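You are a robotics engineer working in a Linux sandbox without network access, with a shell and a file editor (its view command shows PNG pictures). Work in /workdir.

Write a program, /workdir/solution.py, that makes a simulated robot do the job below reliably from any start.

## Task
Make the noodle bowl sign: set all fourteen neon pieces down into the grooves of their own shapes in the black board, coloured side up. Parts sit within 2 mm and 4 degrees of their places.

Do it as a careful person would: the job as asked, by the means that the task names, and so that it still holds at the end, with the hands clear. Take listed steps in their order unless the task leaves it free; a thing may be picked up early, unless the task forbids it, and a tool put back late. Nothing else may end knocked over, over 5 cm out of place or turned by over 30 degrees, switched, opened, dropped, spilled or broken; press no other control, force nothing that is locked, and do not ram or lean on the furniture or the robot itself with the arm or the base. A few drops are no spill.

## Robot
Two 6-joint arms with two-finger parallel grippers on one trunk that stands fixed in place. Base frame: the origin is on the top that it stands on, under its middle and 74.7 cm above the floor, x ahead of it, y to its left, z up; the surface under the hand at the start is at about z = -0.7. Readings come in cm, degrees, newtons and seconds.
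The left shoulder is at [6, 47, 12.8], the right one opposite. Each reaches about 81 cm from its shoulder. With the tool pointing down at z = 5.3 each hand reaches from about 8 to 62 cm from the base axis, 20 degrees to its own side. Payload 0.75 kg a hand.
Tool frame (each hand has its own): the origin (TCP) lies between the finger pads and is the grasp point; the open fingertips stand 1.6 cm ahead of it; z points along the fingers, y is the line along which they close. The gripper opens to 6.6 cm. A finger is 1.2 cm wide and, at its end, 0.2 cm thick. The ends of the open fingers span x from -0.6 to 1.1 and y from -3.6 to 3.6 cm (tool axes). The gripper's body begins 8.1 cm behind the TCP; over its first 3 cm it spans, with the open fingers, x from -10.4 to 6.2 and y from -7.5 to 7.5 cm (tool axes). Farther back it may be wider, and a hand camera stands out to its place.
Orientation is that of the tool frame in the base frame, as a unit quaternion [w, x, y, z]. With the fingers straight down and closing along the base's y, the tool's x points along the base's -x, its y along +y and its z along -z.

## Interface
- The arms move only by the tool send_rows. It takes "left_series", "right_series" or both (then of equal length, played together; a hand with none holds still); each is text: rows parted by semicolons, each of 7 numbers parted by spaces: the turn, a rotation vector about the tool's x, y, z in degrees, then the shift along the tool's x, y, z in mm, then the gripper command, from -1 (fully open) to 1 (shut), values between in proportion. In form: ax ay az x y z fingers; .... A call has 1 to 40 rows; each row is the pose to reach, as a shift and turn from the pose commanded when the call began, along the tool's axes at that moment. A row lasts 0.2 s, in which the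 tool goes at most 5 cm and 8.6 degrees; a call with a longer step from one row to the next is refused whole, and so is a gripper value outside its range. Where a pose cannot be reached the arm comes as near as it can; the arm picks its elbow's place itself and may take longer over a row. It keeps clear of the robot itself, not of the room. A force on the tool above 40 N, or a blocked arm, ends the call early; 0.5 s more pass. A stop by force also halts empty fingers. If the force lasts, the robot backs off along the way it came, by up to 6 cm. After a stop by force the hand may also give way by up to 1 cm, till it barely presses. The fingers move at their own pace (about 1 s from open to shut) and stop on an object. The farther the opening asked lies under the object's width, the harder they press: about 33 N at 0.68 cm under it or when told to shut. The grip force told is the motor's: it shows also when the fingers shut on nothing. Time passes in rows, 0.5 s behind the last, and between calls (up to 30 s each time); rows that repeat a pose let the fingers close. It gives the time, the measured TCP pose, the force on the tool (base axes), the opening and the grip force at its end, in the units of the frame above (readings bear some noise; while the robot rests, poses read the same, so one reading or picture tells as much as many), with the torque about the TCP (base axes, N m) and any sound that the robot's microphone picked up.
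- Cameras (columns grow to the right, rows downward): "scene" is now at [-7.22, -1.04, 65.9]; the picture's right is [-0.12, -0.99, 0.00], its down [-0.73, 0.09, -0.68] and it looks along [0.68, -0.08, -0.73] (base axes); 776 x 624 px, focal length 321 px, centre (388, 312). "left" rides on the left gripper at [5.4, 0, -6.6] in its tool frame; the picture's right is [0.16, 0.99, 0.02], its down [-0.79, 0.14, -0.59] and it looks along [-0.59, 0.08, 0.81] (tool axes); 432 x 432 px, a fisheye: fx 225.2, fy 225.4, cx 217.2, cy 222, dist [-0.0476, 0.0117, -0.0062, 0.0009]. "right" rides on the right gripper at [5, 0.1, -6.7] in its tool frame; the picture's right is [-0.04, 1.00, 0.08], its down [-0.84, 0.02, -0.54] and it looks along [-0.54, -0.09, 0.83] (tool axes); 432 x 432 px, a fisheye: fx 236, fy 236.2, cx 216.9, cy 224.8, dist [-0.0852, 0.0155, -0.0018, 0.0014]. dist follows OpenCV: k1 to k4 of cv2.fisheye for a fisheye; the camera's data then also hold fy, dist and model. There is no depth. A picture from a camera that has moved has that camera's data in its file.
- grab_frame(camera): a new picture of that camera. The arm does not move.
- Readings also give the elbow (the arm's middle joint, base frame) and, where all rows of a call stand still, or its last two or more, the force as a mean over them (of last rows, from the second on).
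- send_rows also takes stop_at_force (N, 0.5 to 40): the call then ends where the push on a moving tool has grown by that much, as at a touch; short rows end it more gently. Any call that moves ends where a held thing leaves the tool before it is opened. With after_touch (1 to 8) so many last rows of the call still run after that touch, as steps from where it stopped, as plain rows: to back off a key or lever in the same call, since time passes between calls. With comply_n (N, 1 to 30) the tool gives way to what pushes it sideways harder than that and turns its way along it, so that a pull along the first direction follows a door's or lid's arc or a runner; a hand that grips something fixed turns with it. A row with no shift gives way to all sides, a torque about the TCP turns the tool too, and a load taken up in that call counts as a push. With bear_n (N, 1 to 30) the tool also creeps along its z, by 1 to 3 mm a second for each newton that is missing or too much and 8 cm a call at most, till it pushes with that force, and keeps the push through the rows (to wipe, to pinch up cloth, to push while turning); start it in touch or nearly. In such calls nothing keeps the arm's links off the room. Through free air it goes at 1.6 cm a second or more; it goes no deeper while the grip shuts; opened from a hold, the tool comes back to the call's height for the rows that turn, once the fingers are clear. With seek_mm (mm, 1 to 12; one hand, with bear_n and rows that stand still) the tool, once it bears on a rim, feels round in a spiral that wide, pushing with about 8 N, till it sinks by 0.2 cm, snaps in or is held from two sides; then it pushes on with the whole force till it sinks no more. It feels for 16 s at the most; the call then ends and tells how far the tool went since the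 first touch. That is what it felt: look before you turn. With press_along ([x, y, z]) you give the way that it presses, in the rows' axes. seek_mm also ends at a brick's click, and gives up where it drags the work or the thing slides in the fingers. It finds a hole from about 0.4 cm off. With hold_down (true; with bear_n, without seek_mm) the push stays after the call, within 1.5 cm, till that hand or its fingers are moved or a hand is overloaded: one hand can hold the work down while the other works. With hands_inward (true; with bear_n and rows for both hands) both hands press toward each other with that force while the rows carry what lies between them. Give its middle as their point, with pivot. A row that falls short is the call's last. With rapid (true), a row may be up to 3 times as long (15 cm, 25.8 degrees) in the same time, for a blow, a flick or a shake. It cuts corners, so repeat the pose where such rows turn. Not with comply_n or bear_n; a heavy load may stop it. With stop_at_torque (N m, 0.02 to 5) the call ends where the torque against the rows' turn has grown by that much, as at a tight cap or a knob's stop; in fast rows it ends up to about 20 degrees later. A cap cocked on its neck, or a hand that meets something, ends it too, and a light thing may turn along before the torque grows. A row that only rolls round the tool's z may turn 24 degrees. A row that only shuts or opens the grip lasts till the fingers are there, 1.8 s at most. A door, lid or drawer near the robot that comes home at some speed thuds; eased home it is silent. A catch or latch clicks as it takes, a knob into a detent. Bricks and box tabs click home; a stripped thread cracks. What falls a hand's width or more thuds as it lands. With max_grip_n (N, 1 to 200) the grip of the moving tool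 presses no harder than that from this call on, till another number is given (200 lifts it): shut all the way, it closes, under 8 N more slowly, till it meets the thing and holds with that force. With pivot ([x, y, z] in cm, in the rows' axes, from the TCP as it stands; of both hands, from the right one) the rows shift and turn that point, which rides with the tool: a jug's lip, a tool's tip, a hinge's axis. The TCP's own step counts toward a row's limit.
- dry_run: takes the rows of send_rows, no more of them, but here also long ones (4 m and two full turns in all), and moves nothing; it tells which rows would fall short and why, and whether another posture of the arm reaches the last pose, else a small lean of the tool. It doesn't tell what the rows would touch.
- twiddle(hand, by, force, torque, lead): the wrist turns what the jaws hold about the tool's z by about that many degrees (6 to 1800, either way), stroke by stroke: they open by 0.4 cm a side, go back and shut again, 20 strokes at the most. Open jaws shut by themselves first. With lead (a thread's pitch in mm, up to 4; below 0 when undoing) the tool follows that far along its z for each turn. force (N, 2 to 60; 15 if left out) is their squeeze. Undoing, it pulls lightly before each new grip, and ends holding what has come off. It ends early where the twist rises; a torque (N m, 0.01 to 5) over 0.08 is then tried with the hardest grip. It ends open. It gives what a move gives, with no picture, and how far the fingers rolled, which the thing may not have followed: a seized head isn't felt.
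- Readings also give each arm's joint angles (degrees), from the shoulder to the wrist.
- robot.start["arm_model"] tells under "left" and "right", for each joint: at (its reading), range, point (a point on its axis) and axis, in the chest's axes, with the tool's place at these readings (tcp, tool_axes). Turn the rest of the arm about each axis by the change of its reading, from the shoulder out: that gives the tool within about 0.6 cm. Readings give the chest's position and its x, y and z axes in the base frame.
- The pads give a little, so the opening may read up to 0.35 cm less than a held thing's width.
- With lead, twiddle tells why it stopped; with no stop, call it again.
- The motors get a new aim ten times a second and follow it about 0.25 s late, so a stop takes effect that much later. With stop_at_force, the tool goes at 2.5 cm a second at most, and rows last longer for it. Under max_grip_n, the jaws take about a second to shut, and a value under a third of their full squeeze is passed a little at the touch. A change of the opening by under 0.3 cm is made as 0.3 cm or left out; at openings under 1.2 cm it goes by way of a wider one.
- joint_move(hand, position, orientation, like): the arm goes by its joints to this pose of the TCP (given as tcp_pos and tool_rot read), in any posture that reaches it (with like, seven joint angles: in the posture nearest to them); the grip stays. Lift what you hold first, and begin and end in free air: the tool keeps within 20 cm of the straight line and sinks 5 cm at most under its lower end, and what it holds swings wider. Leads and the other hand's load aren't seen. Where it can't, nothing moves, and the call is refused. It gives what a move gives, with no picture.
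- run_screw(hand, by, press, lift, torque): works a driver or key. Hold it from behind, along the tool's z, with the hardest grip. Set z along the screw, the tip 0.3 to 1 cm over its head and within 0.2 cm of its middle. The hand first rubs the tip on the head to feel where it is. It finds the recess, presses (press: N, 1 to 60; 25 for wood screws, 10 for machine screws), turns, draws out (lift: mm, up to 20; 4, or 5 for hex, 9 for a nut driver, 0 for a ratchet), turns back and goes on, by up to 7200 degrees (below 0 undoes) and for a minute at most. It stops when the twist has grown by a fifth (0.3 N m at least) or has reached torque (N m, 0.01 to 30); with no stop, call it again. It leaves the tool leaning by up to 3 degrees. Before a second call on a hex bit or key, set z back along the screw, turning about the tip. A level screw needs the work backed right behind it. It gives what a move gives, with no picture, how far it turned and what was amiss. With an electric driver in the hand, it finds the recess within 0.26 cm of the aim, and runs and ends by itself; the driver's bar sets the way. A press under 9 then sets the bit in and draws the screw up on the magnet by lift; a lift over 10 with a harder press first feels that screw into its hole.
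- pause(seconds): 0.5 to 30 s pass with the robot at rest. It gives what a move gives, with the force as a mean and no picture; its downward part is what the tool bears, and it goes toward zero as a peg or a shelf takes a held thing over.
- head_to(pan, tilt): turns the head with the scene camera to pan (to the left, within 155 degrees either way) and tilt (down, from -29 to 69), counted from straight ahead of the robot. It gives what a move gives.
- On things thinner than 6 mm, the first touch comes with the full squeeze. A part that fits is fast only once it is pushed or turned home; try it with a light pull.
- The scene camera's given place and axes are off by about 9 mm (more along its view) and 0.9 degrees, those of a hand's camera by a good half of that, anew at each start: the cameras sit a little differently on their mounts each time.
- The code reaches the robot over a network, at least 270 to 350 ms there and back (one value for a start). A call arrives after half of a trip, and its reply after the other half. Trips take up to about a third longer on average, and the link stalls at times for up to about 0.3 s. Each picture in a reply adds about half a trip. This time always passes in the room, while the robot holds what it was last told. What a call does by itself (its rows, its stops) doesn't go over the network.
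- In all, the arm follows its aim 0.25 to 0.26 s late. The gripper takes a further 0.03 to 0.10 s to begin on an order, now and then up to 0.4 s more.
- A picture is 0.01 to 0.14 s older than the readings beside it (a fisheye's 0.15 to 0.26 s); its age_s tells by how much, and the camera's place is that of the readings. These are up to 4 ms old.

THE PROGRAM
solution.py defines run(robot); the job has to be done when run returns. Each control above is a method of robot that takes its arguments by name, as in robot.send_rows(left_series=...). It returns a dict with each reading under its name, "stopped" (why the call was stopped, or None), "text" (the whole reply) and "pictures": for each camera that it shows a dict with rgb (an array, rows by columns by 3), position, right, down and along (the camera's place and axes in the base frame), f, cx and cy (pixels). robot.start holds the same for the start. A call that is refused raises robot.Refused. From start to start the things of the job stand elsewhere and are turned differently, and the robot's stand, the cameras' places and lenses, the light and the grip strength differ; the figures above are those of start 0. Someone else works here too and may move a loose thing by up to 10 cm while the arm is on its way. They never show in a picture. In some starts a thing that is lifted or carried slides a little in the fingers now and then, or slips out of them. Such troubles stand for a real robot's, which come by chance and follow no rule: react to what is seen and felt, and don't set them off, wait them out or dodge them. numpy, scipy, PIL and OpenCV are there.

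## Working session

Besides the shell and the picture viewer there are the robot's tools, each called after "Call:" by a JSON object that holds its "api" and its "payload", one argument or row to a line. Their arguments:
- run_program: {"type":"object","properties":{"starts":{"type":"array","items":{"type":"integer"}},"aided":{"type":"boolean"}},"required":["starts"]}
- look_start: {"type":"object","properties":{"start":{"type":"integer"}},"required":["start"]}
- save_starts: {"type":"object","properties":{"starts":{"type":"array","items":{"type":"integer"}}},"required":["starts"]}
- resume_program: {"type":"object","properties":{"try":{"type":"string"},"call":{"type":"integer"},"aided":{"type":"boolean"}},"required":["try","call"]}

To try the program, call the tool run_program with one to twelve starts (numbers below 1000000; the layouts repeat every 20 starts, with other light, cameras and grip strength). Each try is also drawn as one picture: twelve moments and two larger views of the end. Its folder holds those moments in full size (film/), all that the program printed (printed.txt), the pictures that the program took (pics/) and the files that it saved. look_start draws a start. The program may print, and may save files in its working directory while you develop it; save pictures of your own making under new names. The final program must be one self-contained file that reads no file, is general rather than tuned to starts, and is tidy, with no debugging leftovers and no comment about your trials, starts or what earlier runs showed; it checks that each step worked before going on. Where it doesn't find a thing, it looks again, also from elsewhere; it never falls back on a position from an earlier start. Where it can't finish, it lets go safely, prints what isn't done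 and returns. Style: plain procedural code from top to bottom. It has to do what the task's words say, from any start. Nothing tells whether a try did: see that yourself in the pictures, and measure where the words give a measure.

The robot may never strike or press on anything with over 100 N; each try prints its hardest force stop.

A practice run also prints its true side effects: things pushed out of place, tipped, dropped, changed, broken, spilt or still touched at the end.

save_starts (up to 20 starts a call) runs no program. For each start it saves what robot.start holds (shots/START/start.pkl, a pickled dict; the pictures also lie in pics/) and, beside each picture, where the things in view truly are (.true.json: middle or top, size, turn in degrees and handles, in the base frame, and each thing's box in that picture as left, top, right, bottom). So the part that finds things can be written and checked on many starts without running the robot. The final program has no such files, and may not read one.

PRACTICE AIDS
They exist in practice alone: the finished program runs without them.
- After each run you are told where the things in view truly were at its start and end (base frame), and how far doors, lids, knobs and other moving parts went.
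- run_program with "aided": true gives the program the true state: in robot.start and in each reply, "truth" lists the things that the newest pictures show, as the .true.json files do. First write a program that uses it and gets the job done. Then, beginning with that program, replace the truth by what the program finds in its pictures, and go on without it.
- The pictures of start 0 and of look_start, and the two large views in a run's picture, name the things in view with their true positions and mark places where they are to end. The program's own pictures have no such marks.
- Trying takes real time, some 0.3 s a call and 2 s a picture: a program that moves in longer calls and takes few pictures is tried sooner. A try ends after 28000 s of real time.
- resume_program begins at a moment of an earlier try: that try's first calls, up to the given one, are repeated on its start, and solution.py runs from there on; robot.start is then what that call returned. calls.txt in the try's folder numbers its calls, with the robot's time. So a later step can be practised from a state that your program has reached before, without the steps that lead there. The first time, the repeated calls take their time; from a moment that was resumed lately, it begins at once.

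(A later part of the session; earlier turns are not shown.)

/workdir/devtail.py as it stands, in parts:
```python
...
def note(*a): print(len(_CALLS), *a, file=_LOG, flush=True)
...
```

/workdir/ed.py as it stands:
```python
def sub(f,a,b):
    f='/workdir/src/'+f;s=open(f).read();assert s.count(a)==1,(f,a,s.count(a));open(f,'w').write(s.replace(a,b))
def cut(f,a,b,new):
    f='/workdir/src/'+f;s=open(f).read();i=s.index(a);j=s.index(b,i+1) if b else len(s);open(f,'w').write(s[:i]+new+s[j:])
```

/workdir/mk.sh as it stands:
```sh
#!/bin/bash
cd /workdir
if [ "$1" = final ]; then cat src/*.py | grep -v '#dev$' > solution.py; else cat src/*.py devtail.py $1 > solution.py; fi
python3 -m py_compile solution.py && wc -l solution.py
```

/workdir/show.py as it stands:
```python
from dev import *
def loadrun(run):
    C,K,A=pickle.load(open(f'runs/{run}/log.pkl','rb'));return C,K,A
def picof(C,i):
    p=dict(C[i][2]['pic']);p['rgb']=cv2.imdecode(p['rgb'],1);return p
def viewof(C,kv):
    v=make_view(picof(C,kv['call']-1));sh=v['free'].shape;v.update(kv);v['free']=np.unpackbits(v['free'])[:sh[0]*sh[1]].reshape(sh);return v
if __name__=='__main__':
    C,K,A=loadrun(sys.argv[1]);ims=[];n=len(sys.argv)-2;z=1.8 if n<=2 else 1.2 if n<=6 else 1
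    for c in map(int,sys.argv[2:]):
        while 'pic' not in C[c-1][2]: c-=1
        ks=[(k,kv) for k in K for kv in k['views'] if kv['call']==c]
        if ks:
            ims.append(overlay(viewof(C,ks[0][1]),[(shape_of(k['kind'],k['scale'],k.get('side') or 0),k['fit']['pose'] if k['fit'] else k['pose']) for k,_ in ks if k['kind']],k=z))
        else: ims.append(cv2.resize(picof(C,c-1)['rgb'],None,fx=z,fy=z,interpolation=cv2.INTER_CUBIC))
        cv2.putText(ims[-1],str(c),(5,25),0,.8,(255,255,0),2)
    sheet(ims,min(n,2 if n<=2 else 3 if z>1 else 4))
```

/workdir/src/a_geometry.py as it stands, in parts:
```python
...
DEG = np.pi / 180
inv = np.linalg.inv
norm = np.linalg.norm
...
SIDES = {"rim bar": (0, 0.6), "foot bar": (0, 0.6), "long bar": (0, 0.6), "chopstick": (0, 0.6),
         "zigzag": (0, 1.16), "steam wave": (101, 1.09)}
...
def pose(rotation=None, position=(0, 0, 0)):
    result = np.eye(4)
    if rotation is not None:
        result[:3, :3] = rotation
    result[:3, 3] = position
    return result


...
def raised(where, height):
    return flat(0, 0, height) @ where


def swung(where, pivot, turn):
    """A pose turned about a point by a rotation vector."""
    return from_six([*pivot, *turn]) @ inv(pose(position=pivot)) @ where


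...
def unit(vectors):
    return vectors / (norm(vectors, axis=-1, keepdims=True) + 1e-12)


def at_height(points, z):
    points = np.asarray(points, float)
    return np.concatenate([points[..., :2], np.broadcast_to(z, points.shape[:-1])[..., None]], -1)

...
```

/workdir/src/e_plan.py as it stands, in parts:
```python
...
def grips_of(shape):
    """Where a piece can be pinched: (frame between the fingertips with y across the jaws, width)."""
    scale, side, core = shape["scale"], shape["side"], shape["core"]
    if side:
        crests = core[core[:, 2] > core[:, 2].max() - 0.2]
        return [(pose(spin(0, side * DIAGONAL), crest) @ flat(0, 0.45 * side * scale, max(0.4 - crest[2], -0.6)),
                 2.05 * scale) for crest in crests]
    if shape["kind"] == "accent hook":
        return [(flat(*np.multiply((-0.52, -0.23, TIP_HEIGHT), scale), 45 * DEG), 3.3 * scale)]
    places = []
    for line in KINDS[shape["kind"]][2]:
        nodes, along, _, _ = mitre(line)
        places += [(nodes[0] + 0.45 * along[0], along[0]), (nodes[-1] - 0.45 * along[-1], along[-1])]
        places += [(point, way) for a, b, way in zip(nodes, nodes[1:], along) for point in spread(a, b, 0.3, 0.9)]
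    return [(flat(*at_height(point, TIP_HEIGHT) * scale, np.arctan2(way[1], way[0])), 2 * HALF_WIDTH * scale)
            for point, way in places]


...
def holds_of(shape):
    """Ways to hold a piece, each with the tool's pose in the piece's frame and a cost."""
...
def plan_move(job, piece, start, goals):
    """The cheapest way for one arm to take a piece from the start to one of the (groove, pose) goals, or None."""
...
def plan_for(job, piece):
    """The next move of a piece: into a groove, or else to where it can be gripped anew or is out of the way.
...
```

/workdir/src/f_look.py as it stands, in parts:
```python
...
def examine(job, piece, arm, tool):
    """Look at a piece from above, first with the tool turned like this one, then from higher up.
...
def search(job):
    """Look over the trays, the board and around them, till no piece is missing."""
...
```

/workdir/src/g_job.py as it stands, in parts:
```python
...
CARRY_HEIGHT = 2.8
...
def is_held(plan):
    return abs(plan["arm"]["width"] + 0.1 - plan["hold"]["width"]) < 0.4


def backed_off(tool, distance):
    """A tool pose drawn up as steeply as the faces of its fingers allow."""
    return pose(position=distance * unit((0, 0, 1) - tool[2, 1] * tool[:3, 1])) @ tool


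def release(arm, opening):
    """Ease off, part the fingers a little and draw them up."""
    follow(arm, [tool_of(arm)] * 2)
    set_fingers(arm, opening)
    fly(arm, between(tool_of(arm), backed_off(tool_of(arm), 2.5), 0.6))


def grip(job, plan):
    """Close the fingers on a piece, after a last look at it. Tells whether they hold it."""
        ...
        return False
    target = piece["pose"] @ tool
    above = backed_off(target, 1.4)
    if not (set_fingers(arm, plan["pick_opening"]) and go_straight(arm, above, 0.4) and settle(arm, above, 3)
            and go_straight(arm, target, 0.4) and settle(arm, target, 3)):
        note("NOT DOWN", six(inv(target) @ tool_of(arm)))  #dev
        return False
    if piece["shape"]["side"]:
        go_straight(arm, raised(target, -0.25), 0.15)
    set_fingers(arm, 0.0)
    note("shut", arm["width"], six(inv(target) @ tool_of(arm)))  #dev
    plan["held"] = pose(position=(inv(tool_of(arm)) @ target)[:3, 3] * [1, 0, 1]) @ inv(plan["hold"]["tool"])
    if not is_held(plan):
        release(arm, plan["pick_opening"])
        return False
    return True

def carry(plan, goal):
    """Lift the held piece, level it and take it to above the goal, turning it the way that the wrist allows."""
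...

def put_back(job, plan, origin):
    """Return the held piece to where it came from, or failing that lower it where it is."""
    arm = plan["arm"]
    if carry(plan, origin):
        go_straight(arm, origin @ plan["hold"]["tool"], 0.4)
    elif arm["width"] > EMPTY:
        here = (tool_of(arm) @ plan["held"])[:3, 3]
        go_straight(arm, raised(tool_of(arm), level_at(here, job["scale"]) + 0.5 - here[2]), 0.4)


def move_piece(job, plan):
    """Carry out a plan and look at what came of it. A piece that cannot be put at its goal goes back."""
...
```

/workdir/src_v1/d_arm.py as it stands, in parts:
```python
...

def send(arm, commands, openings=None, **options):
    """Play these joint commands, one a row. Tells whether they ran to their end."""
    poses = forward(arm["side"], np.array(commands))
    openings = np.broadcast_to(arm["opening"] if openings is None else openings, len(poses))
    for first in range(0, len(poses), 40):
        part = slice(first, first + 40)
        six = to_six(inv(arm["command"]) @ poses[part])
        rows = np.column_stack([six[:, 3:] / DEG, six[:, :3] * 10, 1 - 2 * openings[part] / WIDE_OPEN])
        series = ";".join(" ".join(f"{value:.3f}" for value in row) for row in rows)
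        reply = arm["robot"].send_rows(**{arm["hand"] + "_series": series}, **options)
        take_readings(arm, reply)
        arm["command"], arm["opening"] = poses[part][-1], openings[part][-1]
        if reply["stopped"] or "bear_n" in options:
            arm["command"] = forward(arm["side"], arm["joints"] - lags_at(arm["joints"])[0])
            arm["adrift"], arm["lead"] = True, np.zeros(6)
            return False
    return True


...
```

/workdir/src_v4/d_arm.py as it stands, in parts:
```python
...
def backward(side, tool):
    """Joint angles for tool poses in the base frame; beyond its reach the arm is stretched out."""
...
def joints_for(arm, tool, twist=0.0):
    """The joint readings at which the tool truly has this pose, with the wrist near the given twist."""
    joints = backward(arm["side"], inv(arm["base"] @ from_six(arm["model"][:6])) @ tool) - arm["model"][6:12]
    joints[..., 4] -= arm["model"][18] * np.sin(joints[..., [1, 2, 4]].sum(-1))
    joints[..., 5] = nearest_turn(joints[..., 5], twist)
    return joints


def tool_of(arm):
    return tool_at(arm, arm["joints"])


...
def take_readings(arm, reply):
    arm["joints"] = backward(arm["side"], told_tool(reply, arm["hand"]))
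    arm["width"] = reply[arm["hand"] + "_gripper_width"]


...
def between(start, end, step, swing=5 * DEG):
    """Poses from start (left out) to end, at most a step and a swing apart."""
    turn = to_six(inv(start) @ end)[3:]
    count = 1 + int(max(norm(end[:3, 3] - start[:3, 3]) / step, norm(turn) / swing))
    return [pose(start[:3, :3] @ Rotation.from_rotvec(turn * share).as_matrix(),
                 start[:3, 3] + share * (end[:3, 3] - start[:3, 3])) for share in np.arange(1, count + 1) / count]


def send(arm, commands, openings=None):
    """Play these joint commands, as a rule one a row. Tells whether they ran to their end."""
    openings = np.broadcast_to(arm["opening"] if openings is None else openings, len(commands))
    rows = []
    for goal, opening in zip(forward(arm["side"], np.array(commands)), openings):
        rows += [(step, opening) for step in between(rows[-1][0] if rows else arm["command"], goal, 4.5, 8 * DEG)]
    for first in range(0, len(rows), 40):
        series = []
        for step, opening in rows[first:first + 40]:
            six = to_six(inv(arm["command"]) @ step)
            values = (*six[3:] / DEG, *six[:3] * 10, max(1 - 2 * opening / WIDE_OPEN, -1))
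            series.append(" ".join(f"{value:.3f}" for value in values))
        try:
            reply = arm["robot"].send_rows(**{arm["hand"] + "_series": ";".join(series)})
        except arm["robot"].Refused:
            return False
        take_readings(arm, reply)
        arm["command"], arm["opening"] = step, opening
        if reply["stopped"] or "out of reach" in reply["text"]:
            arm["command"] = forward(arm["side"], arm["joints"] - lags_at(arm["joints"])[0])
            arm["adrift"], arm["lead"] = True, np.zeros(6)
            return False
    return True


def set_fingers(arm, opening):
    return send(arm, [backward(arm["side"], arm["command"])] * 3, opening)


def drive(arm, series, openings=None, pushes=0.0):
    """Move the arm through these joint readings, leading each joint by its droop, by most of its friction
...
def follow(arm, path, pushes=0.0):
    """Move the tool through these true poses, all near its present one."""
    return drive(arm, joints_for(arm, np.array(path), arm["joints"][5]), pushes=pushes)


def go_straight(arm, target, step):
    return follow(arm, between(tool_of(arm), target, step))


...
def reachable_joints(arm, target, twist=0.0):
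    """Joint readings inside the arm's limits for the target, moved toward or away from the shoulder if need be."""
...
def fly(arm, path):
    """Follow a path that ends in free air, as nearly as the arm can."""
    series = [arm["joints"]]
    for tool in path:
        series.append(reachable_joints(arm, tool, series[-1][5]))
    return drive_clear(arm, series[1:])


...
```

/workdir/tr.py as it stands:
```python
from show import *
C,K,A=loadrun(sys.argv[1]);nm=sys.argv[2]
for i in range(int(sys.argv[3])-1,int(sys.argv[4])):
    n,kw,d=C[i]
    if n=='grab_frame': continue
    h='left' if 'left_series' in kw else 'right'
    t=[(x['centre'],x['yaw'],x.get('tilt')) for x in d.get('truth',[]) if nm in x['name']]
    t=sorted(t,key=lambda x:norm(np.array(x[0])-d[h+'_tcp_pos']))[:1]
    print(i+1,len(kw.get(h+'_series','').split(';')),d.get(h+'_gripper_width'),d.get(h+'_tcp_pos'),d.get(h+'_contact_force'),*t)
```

Call:
{"api": "resume_program", "payload": {
  "try": "011_start19",
  "call": 1166,
  "aided": true
}}

```text
start 19: the program ran to its end; ended at 2863 s after 357 calls; force stops 0; side effects: none; picture: runs/019_start19/film.png
truly, at the start (base frame, cm): grooved sign board middle [45.6, 5.6, -0.4], turned -169.0 degrees; neon bowl arc middle [46.7, 38.2, 0.4], turned -97.0 degrees; neon rim bar middle [41.9, -32.6, 0.4], turned -178.0 degrees; neon foot bar middle [23.2, 42.0, 0.4], turned 72.0 degrees; neon zigzag middle [38.6, 35.6, 0.4], turned 97.0 degrees; neon steam wave middle [34.1, 45.5, 0.4], turned 93.0 degrees; neon steam wave middle [29.6, 38.6, 0.4], turned -171.0 degrees; neon steam wave middle [32.8, 30.8, 0.4], turned -34.0 degrees; neon chopstick bar middle [48.2, -27.9, 0.4], turned -5.0 degrees; neon chopstick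 bar middle [31.9, -29.5, 0.4], turned -168.0 degrees; neon long bar middle [39.9, -38.0, 0.4], turned -174.0 degrees; neon letter p middle [51.7, -20.1, 0.4], turned 171.0 degrees; neon letter h middle [40.0, -21.7, 0.4], turned 175.0 degrees; neon letter o middle [27.6, -22.9, 0.4], turned 7.0 degrees; neon accent hook middle [24.2, 29.8, 0.4], turned 86.0 degrees; grey parts tray middle [38.1, 38.2, -0.2], turned -85.0 degrees
truly, at the end (base frame, cm): grooved sign board middle [45.6, 5.6, -0.4], turned -169.0 degrees; neon bowl arc middle [50.9, 13.9, 0.6], turned -169.0 degrees; neon rim bar middle [48.6, -11.3, -0.4], turned -167.0 degrees; neon foot bar middle [49.8, 20.1, 0.6], turned 10.0 degrees; neon zigzag middle [51.3, 11.6, 0.6], turned -170.0 degrees; neon steam wave middle [58.3, -1.7, 0.6], turned -168.0 degrees; neon steam wave middle [61.7, 1.2, 0.6], turned 10.0 degrees; neon steam wave middle [54.1, -0.1, 0.6], turned -170.0 degrees; neon chopstick bar middle [51.7, -19.6, 0.7], turned -96.0 degrees; neon chopstick bar middle [37.2, -31.0, 0.0], turned -31.0 degrees; neon long bar middle [40.3, 5.5, 0.8], turned 118.0 degrees; neon letter p middle [34.1, -7.1, 0.6], turned -170.0 degrees; neon letter h middle [32.7, 1.5, 0.6], turned 10.0 degrees; neon letter o middle [29.9, 13.6, 0.6], turned -169.0 degrees; neon accent hook middle [31.9, 7.9, 0.6], turned -170.0 degrees; yellow jumper plug middle [31.9, -56.7, 0.1], turned -112.0 degrees
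The chopstick slipped out of the fingers.
The chopstick slipped out of the fingers.
['long bar', 'rim bar', 'chopstick', 'chopstick']
calls 357 real 537
```

```bash
cd /workdir && grep "FAIL\|RIGHTED\|shut\|NOT\|stood\|Error\|LOST" runs/019_start19/notes.txt | grep -v "shut 1.0" | cut -c1-16,17-60 | awk '{printf "%s%s", (/variant/?"\n":" | "), (/shut|stood/? $1" "$2" "$3 : $0)}'
```

```text
25 FAIL variant 28 78 | 34 shut 0.0 | 37 GRIP FAILED
37 FAIL variant 26 76 | 47 shut 0.0 | 50 GRIP FAILED
50 FAIL variant 30 80 | 59 shut 1.85 | 65 stood 2.13 | 72 NOT RIGHTED
72 FAIL variant 28 74 | 84 shut 1.85 | 85 PUT FAILED, back | 87 stood 0.0 | 92 NOT RIGHTED
92 FAIL variant 28 78 | 103 NOT DOWN [ 1.4  0.7 -3.6 -0.3 -0.2 -0.1] | 103 GRIP FAILED
103 FAIL variant 26 76 | 114 shut 0.0 | 117 GRIP FAILED
117 FAIL variant 30 80 | 125 NOT DOWN [ 1.2 -0.6 -3.4 -0.0 -0.2  0.0] | 125 GRIP FAILED
125 FAIL variant 28 74 | 137 shut 1.82 | 138 stood 0.0 | 143 NOT RIGHTED
143 FAIL variant 28 78 | 153 shut 0.0 | 156 GRIP FAILED
156 FAIL variant 26 76 | 167 shut 0.0 | 170 GRIP FAILED
170 FAIL variant 30 80 | 180 NOT DOWN [ 2.2 -0.0 -3.2 -0.2  0.0 -0.1] | 180 GRIP FAILED
180 FAIL variant 28 74 | 190 shut 0.0 | 193 GRIP FAILED
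193 FAIL variant 28 78 | 205 shut 0.0 | 208 GRIP FAILED
208 FAIL variant 26 76 | 218 shut 0.0 | 221 GRIP FAILED
221 FAIL variant 30 80 | 231 NOT DOWN [ 1.1 -0.2 -3.5 -0.2 -0.2 -0.1] | 231 GRIP FAILED
231 FAIL variant 28 74 | 241 NOT DOWN [ 1.8  0.4 -3.0 -0.3 -0.1 -0.0] | 241 GRIP FAILED
241 FAIL variant 28 78 | 254 shut 0.0 | 257 GRIP FAILED
257 FAIL variant 26 76 | 268 shut 0.0 | 271 GRIP FAILED
271 FAIL variant 30 80 | 282 shut 0.0 | 285 GRIP FAILED
285 FAIL variant 28 74 | 296 shut 0.0 | 299 GRIP FAILED
299 FAIL variant 28 78 | 311 shut 0.0 | 314 GRIP FAILED
314 FAIL variant 26 76 | 326 shut 0.0 | 329 GRIP FAILED
329 FAIL variant 30 80 | 342 shut 0.0 | 345 GRIP FAILED
345 FAIL variant 28 74 | 355 NOT DOWN [ 1.5  0.1 -3.2  0.1  0.0 -0.0] | 355 GRIP FAILED
```

```bash
cd /workdir && python3 - <<'E'
from show import *
for run in ['013_start24','014_start5','015_start16','016_start19','017_start19','018_start19']:
    C,K,A=loadrun(run);o=[]
    for i in range(1,len(C)-4):
        n,kw,d=C[i]
        if n!='send_rows' or C[i-1][0]!='send_rows': continue
        h='left' if 'left_series' in kw else 'right'
        w0,w1=C[i-1][2][h+'_gripper_width'],d[h+'_gripper_width']
        if 1.7<w0<2.1 and 0.2<w1-w0<0.8:
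            def tl(d): return min([x for x in d['truth'] if 'neon' in x['name']],key=lambda x:norm(np.array(x['centre'])-C[i][2][h+'_tcp_pos'])).get('tilt')
            o.append([tl(C[j][2]) for j in (i-1,i,i+4)])
    print(run,o)
E
cat > x_stand.py <<'E'

MODE = ['A']
def stand_up(plan):
    arm, tool = plan["arm"], plan["goal"] @ inv(plan["held"])
    away = -unit(at_height(tool[:3, 1] * tool[2, 1], 0)); m = MODE[0]
    if not (carry(plan, plan["goal"]) and fly(arm, between(tool_of(arm), raised(tool, CARRY_HEIGHT), 1))
            and is_held(plan) and go_straight(arm, raised(tool, -0.2), 0.3)): return False
    w = arm['width']
    if m in 'BD': take_readings(arm, arm['robot'].send_rows(**{arm['hand'] + '_series': ';'.join(['0 0 0 0 0 0 1'] * 3)}, max_grip_n=2))
    here = tool_of(arm)
    if m in 'AB':
        follow(arm, [here] * 2); set_fingers(arm, w + 0.7); go_straight(arm, pose(position=0.8 * away) @ tool_of(arm), 0.25)
    else:
        step = 0.6 if m != 'E' else 0.3
        drive(arm, joints_for(arm, np.array([pose(position=step * k * away) @ here for k in range(1, 5)]), arm['joints'][5]), [0, 0] + [w + 0.7] * 2, 2)
    if m in 'BD': take_readings(arm, arm['robot'].send_rows(**{arm['hand'] + '_series': '0 0 0 0 0 0 %.3f' % (1 - 2 * arm['opening'] / 6.6)}, max_grip_n=200))
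    return True
def build_sign(job):
    search(job)
    piece = min([p for p in job['pieces'] if p['shape']['kind'] == 'chopstick'], key=lambda p: p['pose'][1, 3])
    for k in range(20):
        MODE[0] = 'BCDE'[k % 4]
        for s in piece['shapes']: s['holds'] = holds_of(s)
        for _ in range(3):
            if piece['pose'] is None: search(job)
            if piece['pose'] is None: return
            if piece['shape']['side']: break
            plan = plan_move(job, piece, piece['pose'], [(None, piece['pose'])])
            if grip(job, plan):
                arm = plan['arm']; t = tool_of(arm)
                u = swung(raised(t, 0.8), piece['pose'][:3, 3] + (0, 0, 1.8), piece['pose'][:3, 0] * 42 * DEG * (1 if k // 4 % 2 else -1))
                fly(arm, between(t, raised(t, 1), 0.5) + between(raised(t, 1), u, 1))
                release(arm, 3.0)
            examine(job, piece, plan['arm'], tool_of(plan['arm']))
        if piece['pose'] is None: continue
        plan = plan_for(job, piece)
        if not plan: note('FAIL no plan'); continue
        note('FAIL variant', MODE[0])
        move_piece(job, plan)
E
cat x_resume.py x_stand.py > x_tmp.py; ./mk.sh x_tmp.py
```

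```text
013_start24 [[25, 28, 0]]
014_start5 [[20, 20, 0]]
015_start16 [[20, 17, 0], [21, 21, 90], [26, 24, 0]]
016_start19 [[19, 90, 90], [19, 90, 90], [20, 19, 0], [30, 90, 90], [20, 21, 90], [20, 20, 90], [20, 20, 90], [20, 90, 90]]
017_start19 [[21, 90, 90], [20, 17, 0], [20, 20, 0], [19, 90, 90], [20, 90, 90], [20, 20, 0], [20, 19, 0]]
018_start19 [[20, 90, 90], [20, 90, 90], [20, 50, 90], [19, 90, 90], [19, 40, 0], [20, 90, 90], [20, 90, 90], [20, 90, 90], [20, 90, 90], [20, 90, 90], [30, 90, 90], [90, 90, 90], [20, 90, 90], [20, 90, 90], [20, 90, 90], [20, 90, 90], [29, 90, 90], [90, 90, 90], [20, 39, 0]]
1721 solution.py
```

Call:
{"api": "resume_program", "payload": {
  "try": "011_start19",
  "call": 1166,
  "aided": true
}}

```text
start 19: the program ran to its end; ended at 4109 s after 1018 calls; force stops 0; side effects: none; picture: runs/020_start19/film.png
truly, at the start (base frame, cm): grooved sign board middle [45.6, 5.6, -0.4], turned -169.0 degrees; neon bowl arc middle [46.7, 38.2, 0.4], turned -97.0 degrees; neon rim bar middle [41.9, -32.6, 0.4], turned -178.0 degrees; neon foot bar middle [23.2, 42.0, 0.4], turned 72.0 degrees; neon zigzag middle [38.6, 35.6, 0.4], turned 97.0 degrees; neon steam wave middle [34.1, 45.5, 0.4], turned 93.0 degrees; neon steam wave middle [29.6, 38.6, 0.4], turned -171.0 degrees; neon steam wave middle [32.8, 30.8, 0.4], turned -34.0 degrees; neon chopstick bar middle [48.2, -27.9, 0.4], turned -5.0 degrees; neon chopstick bar middle [31.9, -29.5, 0.4], turned -168.0 degrees; neon long bar middle [39.9, -38.0, 0.4], turned -174.0 degrees; neon letter p middle [51.7, -20.1, 0.4], turned 171.0 degrees; neon letter h middle [40.0, -21.7, 0.4], turned 175.0 degrees; neon letter o middle [27.6, -22.9,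 0.4], turned 7.0 degrees; neon accent hook middle [24.2, 29.8, 0.4], turned 86.0 degrees; grey parts tray middle [38.1, 38.2, -0.2], turned -85.0 degrees
truly, at the end (base frame, cm): grooved sign board middle [45.6, 5.6, -0.4], turned -169.0 degrees; neon bowl arc middle [50.9, 13.9, 0.6], turned -169.0 degrees; neon rim bar middle [48.0, -10.7, -0.4], turned -170.0 degrees; neon foot bar middle [49.8, 20.1, 0.6], turned 10.0 degrees; neon zigzag middle [51.3, 11.6, 0.6], turned -170.0 degrees; neon steam wave middle [58.3, -1.7, 0.6], turned -168.0 degrees; neon steam wave middle [61.7, 1.2, 0.6], turned 10.0 degrees; neon steam wave middle [54.1, -0.1, 0.6], turned -170.0 degrees; neon chopstick bar middle [48.2, -21.0, 0.6], turned -89.0 degrees; neon chopstick bar middle [41.8, -26.9, 0.4], turned 65.0 degrees; neon long bar middle [40.3, 5.5, 0.8], turned 118.0 degrees; neon letter p middle [34.1, -7.1, 0.6], turned -170.0 degrees; neon letter h middle [32.7, 1.5, 0.6], turned 10.0 degrees; neon letter o middle [29.9, 13.6, 0.6], turned -169.0 degrees; neon accent hook middle [31.9, 7.9, 0.6], turned -170.0 degrees; yellow jumper plug middle [31.9, -56.7, 0.1], turned -112.0 degrees
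['long bar', 'rim bar', 'chopstick', 'chopstick']
calls 1018 real 1349
```

```bash
cd /workdir && grep "FAIL\|RIGHTED\|shut\|NOT\|stood\|Error\|LOST" runs/020_start19/notes.txt | grep -v "shut 1.0" | cut -c1-16,17-60 | awk '{printf "%s%s", (/variant/?"\n":" | "), (/shut|stood/? $1" "$2" "$3 : $0)}'
```

```text
29 FAIL variant B | 40 shut 1.87 | 48 stood 2.55 | 55 RIGHTED | 107 FAIL no plan | 161 FAIL no plan | 210 FAIL no plan
265 FAIL variant B | 277 shut 1.87 | 285 stood 2.55 | 292 RIGHTED | 343 FAIL no plan | 394 FAIL no plan | 445 FAIL no plan | 494 FAIL no plan | 544 FAIL no plan
562 FAIL variant D | 575 shut 1.87 | 581 stood 2.5 | 588 RIGHTED
619 FAIL variant E | 630 shut 1.85 | 634 stood 2.44 | 641 NOT RIGHTED
641 FAIL variant B | 650 shut 1.87 | 658 stood 2.55 | 665 RIGHTED | 718 FAIL no plan | 768 FAIL no plan | 819 FAIL no plan | 861 FAIL no plan
892 FAIL variant C | 903 shut 1.87 | 907 stood 2.52 | 914 RIGHTED | 965 FAIL no plan | 1016 FAIL no plan
```

```bash
cd /workdir && for r in "43 51" "280 288" "653 661" "578 584"; do python3 tr.py 020_start19 chop $r; echo; done
```

```text
43 10 1.87 [41.46, -26.53, 1.52] [-1.8, -0.2, 8.7] ([38.9, -24.6, 0.5], -20.0, 19)
44 3 1.95 [41.47, -26.46, 1.47] [1.2, -0.5, 4.6] ([39.0, -24.6, 0.5], -20.0, 21)
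45 2 1.95 [41.42, -26.48, 1.48] [3.2, 1.1, -4.0] ([38.9, -24.6, 0.5], -19.0, 22)
46 3 2.52 [41.47, -26.35, 1.63] [0.2, 0.2, 0.5] ([38.9, -24.7, 0.5], -19.0, 18)
47 4 2.55 [41.13, -27.18, 1.66] [7.7, 2.0, -5.2] ([38.8, -24.9, 0.4], -19.0, 0)
48 1 2.55 [41.12, -27.19, 1.66] [6.7, 3.6, -4.3] ([38.8, -24.9, 0.4], -19.0, 0)
49 2 2.55 [41.15, -27.18, 1.68] [5.1, 1.3, -1.2] ([38.8, -24.9, 0.4], -19.0, 0)
50 3 3.09 [41.22, -27.09, 1.85] [-0.1, -0.1, 2.1] ([38.8, -24.9, 0.4], -19.0, 0)
51 5 3.15 [40.51, -29.06, 3.5] [6.9, 1.4, -5.5] ([38.8, -24.9, 0.4], -19.0, 0)

280 10 1.87 [39.39, -25.56, 1.45] [-3.3, -1.5, 5.1] ([38.4, -25.0, 0.5], 41.0, 21)
281 3 1.95 [39.39, -25.48, 1.4] [-4.2, -1.6, 5.5] ([38.4, -24.9, 0.5], 40.0, 21)
282 2 1.95 [39.39, -25.48, 1.4] [3.3, 1.9, -1.8] ([38.4, -24.9, 0.5], 40.0, 21)
283 3 2.5 [39.29, -25.43, 1.56] [3.6, 0.7, 1.1] ([38.4, -25.0, 0.5], 40.0, 19)
284 4 2.55 [39.59, -26.09, 1.6] [-9.0, -0.9, 3.1] ([38.5, -25.2, 0.4], 41.0, 0)
285 1 2.55 [39.63, -26.13, 1.6] [-9.6, -0.7, 3.6] ([38.5, -25.2, 0.4], 41.0, 0)
286 2 2.55 [39.63, -26.13, 1.6] [3.9, 1.8, -0.9] ([38.5, -25.2, 0.4], 41.0, 0)
287 3 3.07 [39.54, -26.01, 1.8] [-1.1, -0.9, 2.5] ([38.5, -25.2, 0.4], 41.0, 0)
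288 5 3.15 [40.64, -27.63, 3.4] [-0.9, 0.3, -6.1] ([38.5, -25.2, 0.4], 41.0, 0)

653 10 1.87 [38.5, -24.11, 1.74] [-0.5, 0.1, 6.7] ([39.2, -25.1, 0.5], 68.0, 19)
654 3 1.95 [38.51, -24.12, 1.69] [-2.3, -3.5, 5.8] ([39.2, -25.1, 0.5], 69.0, 19)
655 2 1.95 [38.48, -24.19, 1.69] [1.5, 0.9, -3.2] ([39.2, -25.2, 0.5], 69.0, 19)
656 3 2.52 [38.6, -24.22, 1.84] [1.6, 2.9, 0.4] ([39.1, -25.2, 0.5], 69.0, 14)
657 4 2.55 [37.82, -24.11, 1.86] [4.7, 5.7, -5.4] ([38.9, -25.1, 0.4], 69.0, 0)
658 1 2.55 [37.8, -24.15, 1.84] [6.0, 6.1, -5.1] ([38.9, -25.1, 0.4], 69.0, 0)
659 2 2.52 [37.8, -24.2, 1.84] [1.2, -0.9, -2.8] ([38.9, -25.1, 0.4], 69.0, 0)
660 3 3.09 [37.9, -24.23, 2.05] [3.3, 4.1, 0.3] ([38.9, -25.1, 0.4], 69.0, 0)
661 5 3.12 [35.96, -23.74, 3.63] [4.5, 6.5, -5.4] ([38.9, -25.1, 0.4], 69.0, 0)

578 10 1.87 [38.64, -25.67, 1.48] [-3.2, -1.9, 9.3] ([38.8, -24.8, 0.5], -19.0, 20)
579 3 1.95 [38.73, -25.61, 1.44] [-0.7, -1.7, 7.3] ([38.8, -24.8, 0.5], -19.0, 21)
580 4 2.5 [37.9, -27.69, 1.67] [6.3, 3.1, -0.4] ([38.3, -25.9, 0.4], -18.0, 0)
581 1 2.5 [37.89, -27.71, 1.67] [5.5, 4.0, -0.8] ([38.3, -25.9, 0.4], -18.0, 0)
582 2 2.5 [37.89, -27.72, 1.67] [2.2, -0.5, -0.6] ([38.3, -25.9, 0.4], -18.0, 0)
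583 3 3.04 [37.91, -27.65, 1.86] [0.2, 0.1, 2.9] ([38.3, -25.9, 0.4], -18.0, 0)
584 5 3.09 [37.19, -29.62, 3.47] [5.8, 1.8, -6.0] ([38.3, -25.9, 0.4], -18.0, 0)
```

```bash
cd /workdir && awk '$1>=570' runs/018_start19/notes.txt | grep "====\|NOT\|shut\|RIGHT\|stood" | cut -c1-110 | head -32; python3 - <<'E'
from ed import *
cut('g_job.py','def stand_up','def put_back','''def stand_up(plan):
    """Set the held piece on the edge of its sole and slide the fingers from under it, so that it tips upright.
    The grip is eased first, or the pads would flick it over as they spring back."""
    arm, tool = plan["arm"], plan["goal"] @ inv(plan["held"])
    slide = pose(position=-0.8 * unit(at_height(tool[:3, 1] * tool[2, 1], 0)))
    return (carry(plan, plan["goal"]) and fly(arm, between(tool_of(arm), raised(tool, CARRY_HEIGHT), 1))
            and is_held(plan) and go_straight(arm, raised(tool, -0.2), 0.3) and set_fingers(arm, 0.0, squeeze=2)
            and follow(arm, [tool_of(arm)] * 2) and set_fingers(arm, arm["width"] + 0.6, squeeze=2)
            and go_straight(arm, slide @ tool_of(arm), 0.25))


''')
sub('d_arm.py','def send(arm, commands, openings=None):','def send(arm, commands, openings=None, **options):')
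sub('d_arm.py','''send_rows(**{arm["hand"] + "_series": ";".join(series)})''','''send_rows(**{arm["hand"] + "_series": ";".join(series)}, **options)''')
sub('d_arm.py','''def set_fingers(arm, opening):
    return send(arm, [backward(arm["side"], arm["command"])] * 3, opening)''','''def set_fingers(arm, opening, squeeze=200):
    return send(arm, [backward(arm["side"], arm["command"])] * 3, opening, max_grip_n=squeeze)''')
sub('e_plan.py','max(0.4 - crest[2], -0.6)','max(0.6 - crest[2], -0.4)')
sub('g_job.py','go_straight(arm, raised(target, -0.25), 0.15)','go_straight(arm, backed_off(target, -0.45), 0.15)')
E
```

```text
579 ===== long bar left FALLEN None 1.0 tilt 0 -22 lean 0 [ 4.9 -1.0 -0.0]
587 NOT DOWN [ 0.6  2.7 -3.9 -0.0 -0.4 -0.4]
591 ===== long bar left FALLEN None 1.4 tilt 0 -22 lean 0 [ 4.9 -1.0 -0.0]
602 NOT DOWN [ 0.4  1.4 -3.7 -0.2 -0.2 -0.2]
606 ===== long bar left FALLEN None 1.7 tilt 11 22 lean 0 [ 4.9 -1.0 -0.0]
616 NOT DOWN [ 0.8 -1.5 -3.4 -0.1  0.1 -0.0]
620 ===== long bar left FALLEN None 1.8 tilt 0 -22 lean 0 [ 4.9 -1.0 -0.1]
630 NOT DOWN [ 0.7  1.8 -4.2  0.1  0.2 -0.2]
634 ===== long bar left FALLEN None 1.8 tilt 0 -22 lean 0 [ 4.9 -1.0 -0.0]
645 NOT DOWN [ 0.2  1.2 -3.7 -0.2 -0.3 -0.3]
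649 ===== long bar left FALLEN None 2.1 tilt 11 22 lean 0 [ 4.9 -1.0 -0.1]
659 NOT DOWN [ 1.0 -1.0 -3.4  0.0  0.4 -0.4]
663 ===== long bar left FALLEN None 2.2 tilt 0 -22 lean 0 [ 4.9 -1.0 -0.0]
672 NOT DOWN [ 0.3  1.6 -3.9 -0.3 -0.2 -0.3]
676 ===== long bar left FALLEN None 2.3 tilt 11 22 lean 0 [ 4.9 -1.0 -0.1]
686 NOT DOWN [ 1.4 -0.9 -3.7 -0.0  0.4  0.1]
691 ===== chopstick right  4 1.3 tilt 12 0 lean 0 [12.9 35.3 -0.6]
699 shut 1.04 [ 0.9 -0.8  0.3  0.0 -0.1  0.0]
```

```bash
cd /workdir && cat > x_drop.py <<'E'


_rng = None; _carry = carry; _fly = fly
def carry(plan, goal):
    global fly, _rng
    p = plan['piece']; k = p['shape']['kind']
    if _rng is None: _rng = np.random.default_rng(int(abs(p['pose'][0, 3]) * 1e4))
    if p.get('dropped') or _rng.random() > (0.5 if k == 'zigzag' else 0.25 if k in SIDES else 0.1):
        p['dropped'] = True
        return _carry(plan, goal)
    p['dropped'] = True
    def fly(arm, path):
        n = int(_rng.integers(4, len(path)))
        note('FAIL FORCED DROP', k, n, len(path))
        path = list(path[:n]) + [raised(path[n - 1], -0.5)] * 4
        series = [arm["joints"]]
        for tool in path: series.append(reachable_joints(arm, tool, series[-1][5]))
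        drive(arm, series[1:], [0] * (n - 1) + [plan['hold']['width'] + 0.5] * 5)
        set_fingers(arm, plan['hold']['width'] + 0.5)
        _fly(arm, between(tool_of(arm), raised(tool_of(arm), 2.5), 1))
        set_fingers(arm, 0)
        return False
    r = _carry(plan, goal); fly = _fly
    return r
E
./mk.sh x_drop.py
```

```text
1698 solution.py
```

Call:
{"api": "run_program", "payload": {
  "starts": [20,21,23,26,27,29],
  "aided": true
}}

```text
start 20: the program ran to its end; ended at 1189 s after 571 calls; force stops 0; side effects: none; picture: runs/021_start20/film.png
truly, at the start (base frame, cm): grooved sign board middle [35.8, -7.4, -0.1], turned -91.0 degrees; neon bowl arc middle [45.8, 28.2, 0.7], turned 107.0 degrees; neon rim bar middle [38.1, -45.7, 0.7], turned -3.0 degrees; neon foot bar middle [22.6, 32.4, 0.7], turned 72.0 degrees; neon zigzag middle [38.9, 23.5, 0.7], turned -82.0 degrees; neon steam wave middle [30.7, 32.9, 0.7], turned -75.0 degrees; neon steam wave middle [31.7, 28.3, 0.7], turned -111.0 degrees; neon steam wave middle [30.4, 21.4, 0.7], turned 59.0 degrees; neon chopstick bar middle [44.2, -42.0, 0.7], turned 177.0 degrees; neon chopstick bar middle [27.0, -40.1, 0.7], turned 161.0 degrees; neon long bar middle [34.3, -50.8, 0.7], turned 173.0 degrees; neon letter p middle [36.5, -34.6, 0.7], turned 109.0 degrees; neon letter h middle [49.4, -35.4, 0.7], turned -29.0 degrees; neon letter o middle [26.3, -33.3, 0.7], turned -11.0 degrees; neon accent hook middle [25.9, 20.3, 0.7], turned -141.0 degrees; brown parts tray middle [36.5, -41.1, 0.0], turned -94.0 degrees
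truly, at the end (base frame, cm): grooved sign board middle [35.8, -7.4, -0.1], turned -91.0 degrees; neon bowl arc middle [28.4, 0.0, 0.9], turned -92.0 degrees; neon rim bar middle [35.3, -0.3, 0.9], turned -91.0 degrees; neon foot bar middle [21.8, 0.2, 0.9], turned -92.0 degrees; neon zigzag middle [30.8, 0.0, 0.9], turned -92.0 degrees; neon steam wave middle [43.8, 8.4, 0.9], turned -91.0 degrees; neon steam wave middle [43.6, 0.2, 0.9], turned 89.0 degrees; neon steam wave middle [46.1, 4.2, 0.9], turned 88.0 degrees; neon chopstick bar middle [44.7, -5.9, 0.9], turned -23.0 degrees; neon chopstick bar middle [43.8, -9.5, 0.9], turned 152.0 degrees; neon long bar middle [35.6, -15.7, 0.9], turned 179.0 degrees; neon letter p middle [46.6, -22.3, 0.9], turned -91.0 degrees; neon letter h middle [37.3, -21.9, 0.9], turned -91.0 degrees; neon letter o middle [24.2, -22.2, 0.9], turned -91.0 degrees; neon accent hook middle [30.4, -21.2, 0.9], turned -91.0 degrees; green jumper plug middle [23.4, 58.7, 0.4], turned -56.0 degrees
The steam wave slipped out of the fingers.
The steam wave slipped out of the fingers.
All fourteen pieces are seated.
calls 571 real 1156

start 21: the program ran to its end; ended at 1224 s after 559 calls; force stops 0; side effects: none; picture: runs/021_start21/film.png
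truly, at the start (base frame, cm): grooved sign board middle [39.8, -5.5, 0.5], turned -90.0 degrees; neon bowl arc middle [48.9, 27.8, 1.2], turned -92.0 degrees; neon rim bar middle [40.2, -45.1, 1.2], turned 177.0 degrees; neon foot bar middle [24.1, 33.9, 1.2], turned -72.0 degrees; neon zigzag middle [40.3, 26.1, 1.2], turned 91.0 degrees; neon steam wave middle [30.4, 34.0, 1.2], turned 126.0 degrees; neon steam wave middle [29.8, 28.3, 1.2], turned -31.0 degrees; neon steam wave middle [33.4, 22.1, 1.2], turned 91.0 degrees; neon chopstick bar middle [42.7, -39.5, 1.2], turned 178.0 degrees; neon chopstick bar middle [29.9, -40.3, 1.2], turned -15.0 degrees; neon long bar middle [36.7, -50.0, 1.2], turned 179.0 degrees; neon letter p middle [49.5, -33.0, 1.2], turned 52.0 degrees; neon letter h middle [38.0, -33.8, 1.2], turned -100.0 degrees; neon letter o middle [28.0, -34.0, 1.2], turned 85.0 degrees; neon accent hook middle [25.0, 22.0, 1.2], turned -159.0 degrees; brown parts tray middle [37.4, -40.2, 0.6], turned -91.0 degrees
truly, at the end (base frame, cm): grooved sign board middle [39.8, -5.5, 0.5], turned -90.0 degrees; neon bowl arc middle [32.4, 1.6, 1.5], turned -90.0 degrees; neon rim bar middle [39.2, 1.7, 1.5], turned 90.0 degrees; neon foot bar middle [25.7, 1.7, 1.5], turned -90.0 degrees; neon zigzag middle [34.7, 1.6, 1.5], turned -90.0 degrees; neon steam wave middle [47.6, 2.1, 1.5], turned 90.0 degrees; neon steam wave middle [47.6, 10.5, 1.5], turned 90.0 degrees; neon steam wave middle [49.9, 6.3, 1.5], turned 90.0 degrees; neon chopstick bar middle [48.6, -3.9, 1.5], turned -22.0 degrees; neon chopstick bar middle [47.9, -7.4, 1.5], turned 153.0 degrees; neon long bar middle [39.8, -13.8, 1.5], turned -180.0 degrees; neon letter p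 middle [50.9, -20.1, 1.5], turned -90.0 degrees; neon letter h middle [41.7, -19.8, 1.5], turned 90.0 degrees; neon letter o middle [28.6, -20.4, 1.5], turned -90.0 degrees; neon accent hook middle [34.8, -19.4, 1.5], turned -90.0 degrees; blue jumper plug middle [27.0, -58.6, 0.9], turned -147.0 degrees
The foot bar slipped out of the fingers.
The steam wave slipped out of the fingers.
The steam wave slipped out of the fingers.
All fourteen pieces are seated.
calls 559 real 1155

start 23: the program ran to its end; ended at 1268 s after 607 calls; force stops 0; side effects: none; picture: runs/021_start23/film.png
truly, at the start (base frame, cm): grooved sign board middle [44.0, -0.3, 0.4], turned -97.0 degrees; neon bowl arc middle [54.3, 33.1, 1.2], turned 89.0 degrees; neon rim bar middle [36.6, -37.8, 1.2], turned 171.0 degrees; neon foot bar middle [27.4, 40.7, 1.2], turned 95.0 degrees; neon zigzag middle [43.0, 30.1, 1.2], turned 83.0 degrees; neon steam wave middle [39.4, 42.1, 1.2], turned 7.0 degrees; neon steam wave middle [35.9, 35.8, 1.2], turned 75.0 degrees; neon steam wave middle [36.5, 27.1, 1.2], turned -147.0 degrees; neon chopstick bar middle [45.2, -33.3, 1.2], turned -5.0 degrees; neon chopstick bar middle [28.2, -34.0, 1.2], turned 171.0 degrees; neon long bar middle [37.6, -42.2, 1.2], turned 168.0 degrees; neon letter p middle [50.9, -26.6, 1.2], turned 69.0 degrees; neon letter h middle [39.5, -27.2, 1.2], turned 75.0 degrees; neon letter o middle [27.1, -25.7, 1.2], turned -3.0 degrees; neon accent hook middle [27.5, 30.7, 1.2], turned 168.0 degrees; brown parts tray middle [37.2, -33.3, 0.5], turned -97.0 degrees
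truly, at the end (base frame, cm): grooved sign board middle [44.0, -0.3, 0.4], turned -97.0 degrees; neon bowl arc middle [37.6, 7.5, 1.4], turned -98.0 degrees; neon rim bar middle [44.3, 6.6, 1.4], turned 83.0 degrees; neon foot bar middle [31.3, 8.3, 1.4], turned 83.0 degrees; neon zigzag middle [39.9, 7.3, 1.4], turned -98.0 degrees; neon steam wave middle [55.1, 9.7, 1.4], turned 82.0 degrees; neon steam wave middle [53.4, 14.0, 1.4], turned 83.0 degrees; neon steam wave middle [52.3, 6.1, 1.4], turned 82.0 degrees; neon chopstick bar middle [52.7, 0.1, 1.4], turned -29.0 degrees; neon chopstick bar middle [51.5, -3.2, 1.4], turned 146.0 degrees; neon long bar middle [42.9, -8.3, 1.4], turned 173.0 degrees; neon letter p middle [52.8, -15.7, 1.4], turned -98.0 degrees; neon letter h middle [44.0, -14.3, 1.4], turned -98.0 degrees; neon letter o middle [31.2, -13.2, 1.4], turned -97.0 degrees; neon accent hook middle [37.4, -13.0, 1.4], turned -97.0 degrees; red jumper plug middle [29.6, 59.2, 0.8], turned -134.0 degrees
The chopstick slipped out of the fingers.
The steam wave slipped out of the fingers.
The steam wave slipped out of the fingers.
All fourteen pieces are seated.
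calls 607 real 1247

start 26: the program ran to its end; ended at 1051 s after 474 calls; force stops 0; side effects: none; picture: runs/021_start26/film.png
truly, at the start (base frame, cm): grooved sign board middle [37.4, 2.7, 0.2], turned 179.0 degrees; neon bowl arc middle [46.7, 36.3, 0.9], turned 85.0 degrees; neon rim bar middle [39.9, -33.9, 0.9], turned -176.0 degrees; neon foot bar middle [21.7, 39.4, 0.9], turned 93.0 degrees; neon zigzag middle [36.0, 34.0, 0.9], turned -85.0 degrees; neon steam wave middle [29.2, 42.0, 0.9], turned -100.0 degrees; neon steam wave middle [28.3, 37.4, 0.9], turned 52.0 degrees; neon steam wave middle [31.9, 30.1, 0.9], turned 48.0 degrees; neon chopstick bar middle [45.3, -30.3, 0.9], turned 179.0 degrees; neon chopstick bar middle [29.1, -31.2, 0.9], turned -178.0 degrees; neon long bar middle [39.4, -38.7, 0.9], turned -179.0 degrees; neon letter p middle [37.4, -24.4, 0.9], turned 15.0 degrees; neon letter h middle [48.9, -24.1, 0.9], turned -79.0 degrees; neon letter o middle [27.3, -23.7, 0.9], turned 114.0 degrees; neon accent hook middle [22.8, 31.9, 0.9], turned -89.0 degrees; brown parts tray middle [37.6, -29.5, 0.2], turned -86.0 degrees
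truly, at the end (base frame, cm): grooved sign board middle [37.4, 2.7, 0.2], turned 179.0 degrees; neon bowl arc middle [44.8, 10.3, 1.2], turned 179.0 degrees; neon rim bar middle [44.7, 3.1, 1.2], turned -1.0 degrees; neon foot bar middle [45.0, 17.1, 1.2], turned -1.0 degrees; neon zigzag middle [44.9, 7.8, 1.2], turned 179.0 degrees; neon steam wave middle [53.6, -5.6, 1.2], turned -2.0 degrees; neon steam wave middle [45.1, -5.5, 1.2], turned 178.0 degrees; neon steam wave middle [49.3, -7.9, 1.2], turned 178.0 degrees; neon chopstick bar middle [38.9, -6.3, 1.2], turned -113.0 degrees; neon chopstick bar middle [35.3, -5.5, 1.2], turned -118.0 degrees; neon long bar middle [28.9, 2.8, 1.2], turned -91.0 degrees; neon letter p middle [22.2, -8.4, 1.2], turned 178.0 degrees; neon letter h middle [22.7, 1.0, 1.2], turned 179.0 degrees; neon letter o middle [22.3, 14.5, 1.2], turned 179.0 degrees; neon accent hook middle [23.3, 8.2, 1.2], turned 178.0 degrees; red jumper lead middle [35.2, 60.1, 0.2]
The chopstick slipped out of the fingers.
All fourteen pieces are seated.
calls 474 real 1053

start 27: the program ran to its end; ended at 1735 s after 842 calls; force stops 0; side effects: none; picture: runs/021_start27/film.png
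truly, at the start (base frame, cm): grooved sign board middle [37.7, -2.8, 0.4], turned 5.0 degrees; neon bowl arc middle [44.1, 31.5, 1.2], turned 83.0 degrees; neon rim bar middle [33.1, -43.6, 1.2], turned 2.0 degrees; neon foot bar middle [21.5, 35.7, 1.2], turned -104.0 degrees; neon zigzag middle [35.2, 28.4, 1.2], turned 92.0 degrees; neon steam wave middle [30.1, 37.5, 1.2], turned -78.0 degrees; neon steam wave middle [29.6, 30.8, 1.2], turned -155.0 degrees; neon steam wave middle [29.5, 24.8, 1.2], turned 77.0 degrees; neon chopstick bar middle [43.1, -39.7, 1.2], turned -176.0 degrees; neon chopstick bar middle [27.2, -40.6, 1.2], turned -4.0 degrees; neon long bar middle [37.8, -47.2, 1.2], turned 177.0 degrees; neon letter p middle [46.6, -34.2, 1.2], turned 96.0 degrees; neon letter h middle [36.1, -34.1, 1.2], turned 96.0 degrees; neon letter o middle [24.3, -34.6, 1.2], turned 164.0 degrees; neon accent hook middle [22.2, 25.6, 1.2], turned -31.0 degrees; brown parts tray middle [36.1, -39.2, 0.5], turned -87.0 degrees
truly, at the end (base frame, cm): grooved sign board middle [37.7, -2.8, 0.4], turned 5.0 degrees; neon bowl arc middle [31.1, -11.1, 1.4], turned 5.0 degrees; neon rim bar middle [30.5, -4.0, 1.4], turned -175.0 degrees; neon foot bar middle [31.6, -17.8, 1.4], turned -175.0 degrees; neon zigzag middle [30.9, -8.6, 1.4], turned 5.0 degrees; neon steam wave middle [21.0, 3.7, 1.4], turned -176.0 degrees; neon steam wave middle [25.5, 20.4, 1.4], turned -36.0 degrees; neon steam wave middle [24.9, 6.4, 1.4], turned 5.0 degrees; neon chopstick bar middle [35.3, 6.1, 1.4], turned -107.0 degrees; neon chopstick bar middle [38.9, 5.5, 1.4], turned -112.0 degrees; neon long bar middle [45.9, -2.0, 1.4], turned 95.0 degrees; neon letter p middle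 [51.4, 9.8, 1.4], turned 5.0 degrees; neon letter h middle [52.0, 0.4, 1.4], turned 5.0 degrees; neon letter o middle [53.7, -12.8, 1.4], turned 5.0 degrees; neon accent hook middle [52.1, -6.7, 1.4], turned 5.0 degrees; blue jumper plug middle [26.0, -59.7, 0.9], turned -43.0 degrees
The foot bar slipped out of the fingers.
The steam wave slipped out of the fingers.
The steam wave slipped out of the fingers.
The steam wave slipped out of the fingers.
The zigzag slipped out of the fingers.
The chopstick slipped out of the fingers.
Not done, not seated: steam wave
calls 842 real 1685

start 29: the program ran to its end; ended at 1164 s after 557 calls; force stops 0; side effects: none; picture: runs/021_start29/film.png
truly, at the start (base frame, cm): grooved sign board middle [38.9, 7.0, 0.1], turned -162.0 degrees; neon bowl arc middle [47.4, 39.9, 0.8], turned 90.0 degrees; neon rim bar middle [43.5, -30.7, 0.8], turned -172.0 degrees; neon foot bar middle [23.9, 41.5, 0.8], turned 83.0 degrees; neon zigzag middle [40.9, 37.0, 0.8], turned 87.0 degrees; neon steam wave middle [30.9, 45.8, 0.8], turned 108.0 degrees; neon steam wave middle [30.4, 38.4, 0.8], turned -88.0 degrees; neon steam wave middle [33.1, 33.8, 0.8], turned 103.0 degrees; neon chopstick bar middle [49.4, -26.2, 0.8], turned -175.0 degrees; neon chopstick bar middle [32.9, -29.8, 0.8], turned -158.0 degrees; neon long bar middle [42.2, -34.9, 0.8], turned -172.0 degrees; neon letter p middle [40.5, -20.0, 0.8], turned 129.0 degrees; neon letter h middle [49.9, -18.9, 0.8], turned -72.0 degrees; neon letter o middle [31.3, -20.8, 0.8], turned 112.0 degrees; neon accent hook middle [25.1, 30.0, 0.8], turned -107.0 degrees; grey parts tray middle [37.8, 39.0, 0.2], turned -76.0 degrees
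truly, at the end (base frame, cm): grooved sign board middle [38.8, 7.0, 0.1], turned -162.0 degrees; neon bowl arc middle [43.2, 16.2, 1.0], turned -162.0 degrees; neon rim bar middle [45.3, 9.8, 1.0], turned 18.0 degrees; neon foot bar middle [41.2, 22.3, 1.0], turned 18.0 degrees; neon zigzag middle [43.9, 13.9, 1.0], turned -162.0 degrees; neon steam wave middle [48.3, 2.2, 1.0], turned -162.0 degrees; neon steam wave middle [55.8, 4.7, 1.0], turned -163.0 degrees; neon steam wave middle [52.8, 1.3, 1.0], turned 17.0 degrees; neon chopstick bar middle [39.5, -1.0, 1.0], turned 81.0 degrees; neon chopstick bar middle [43.0, -0.7, 1.0], turned 86.0 degrees; neon long bar middle [31.3, 4.6, 1.0], turned 108.0 degrees; neon letter p middle [28.7, -7.6, 1.0], turned -162.0 degrees; neon letter h middle [26.2, 1.0, 1.0], turned -163.0 degrees; neon letter o middle [21.7, 13.1, 1.0], turned -162.0 degrees; neon accent hook middle [24.5, 7.6, 1.0], turned -163.0 degrees; yellow jumper plug middle [30.9, -56.1, 0.5], turned -76.0 degrees
The zigzag slipped out of the fingers.
All fourteen pieces are seated.
calls 557 real 1238
```

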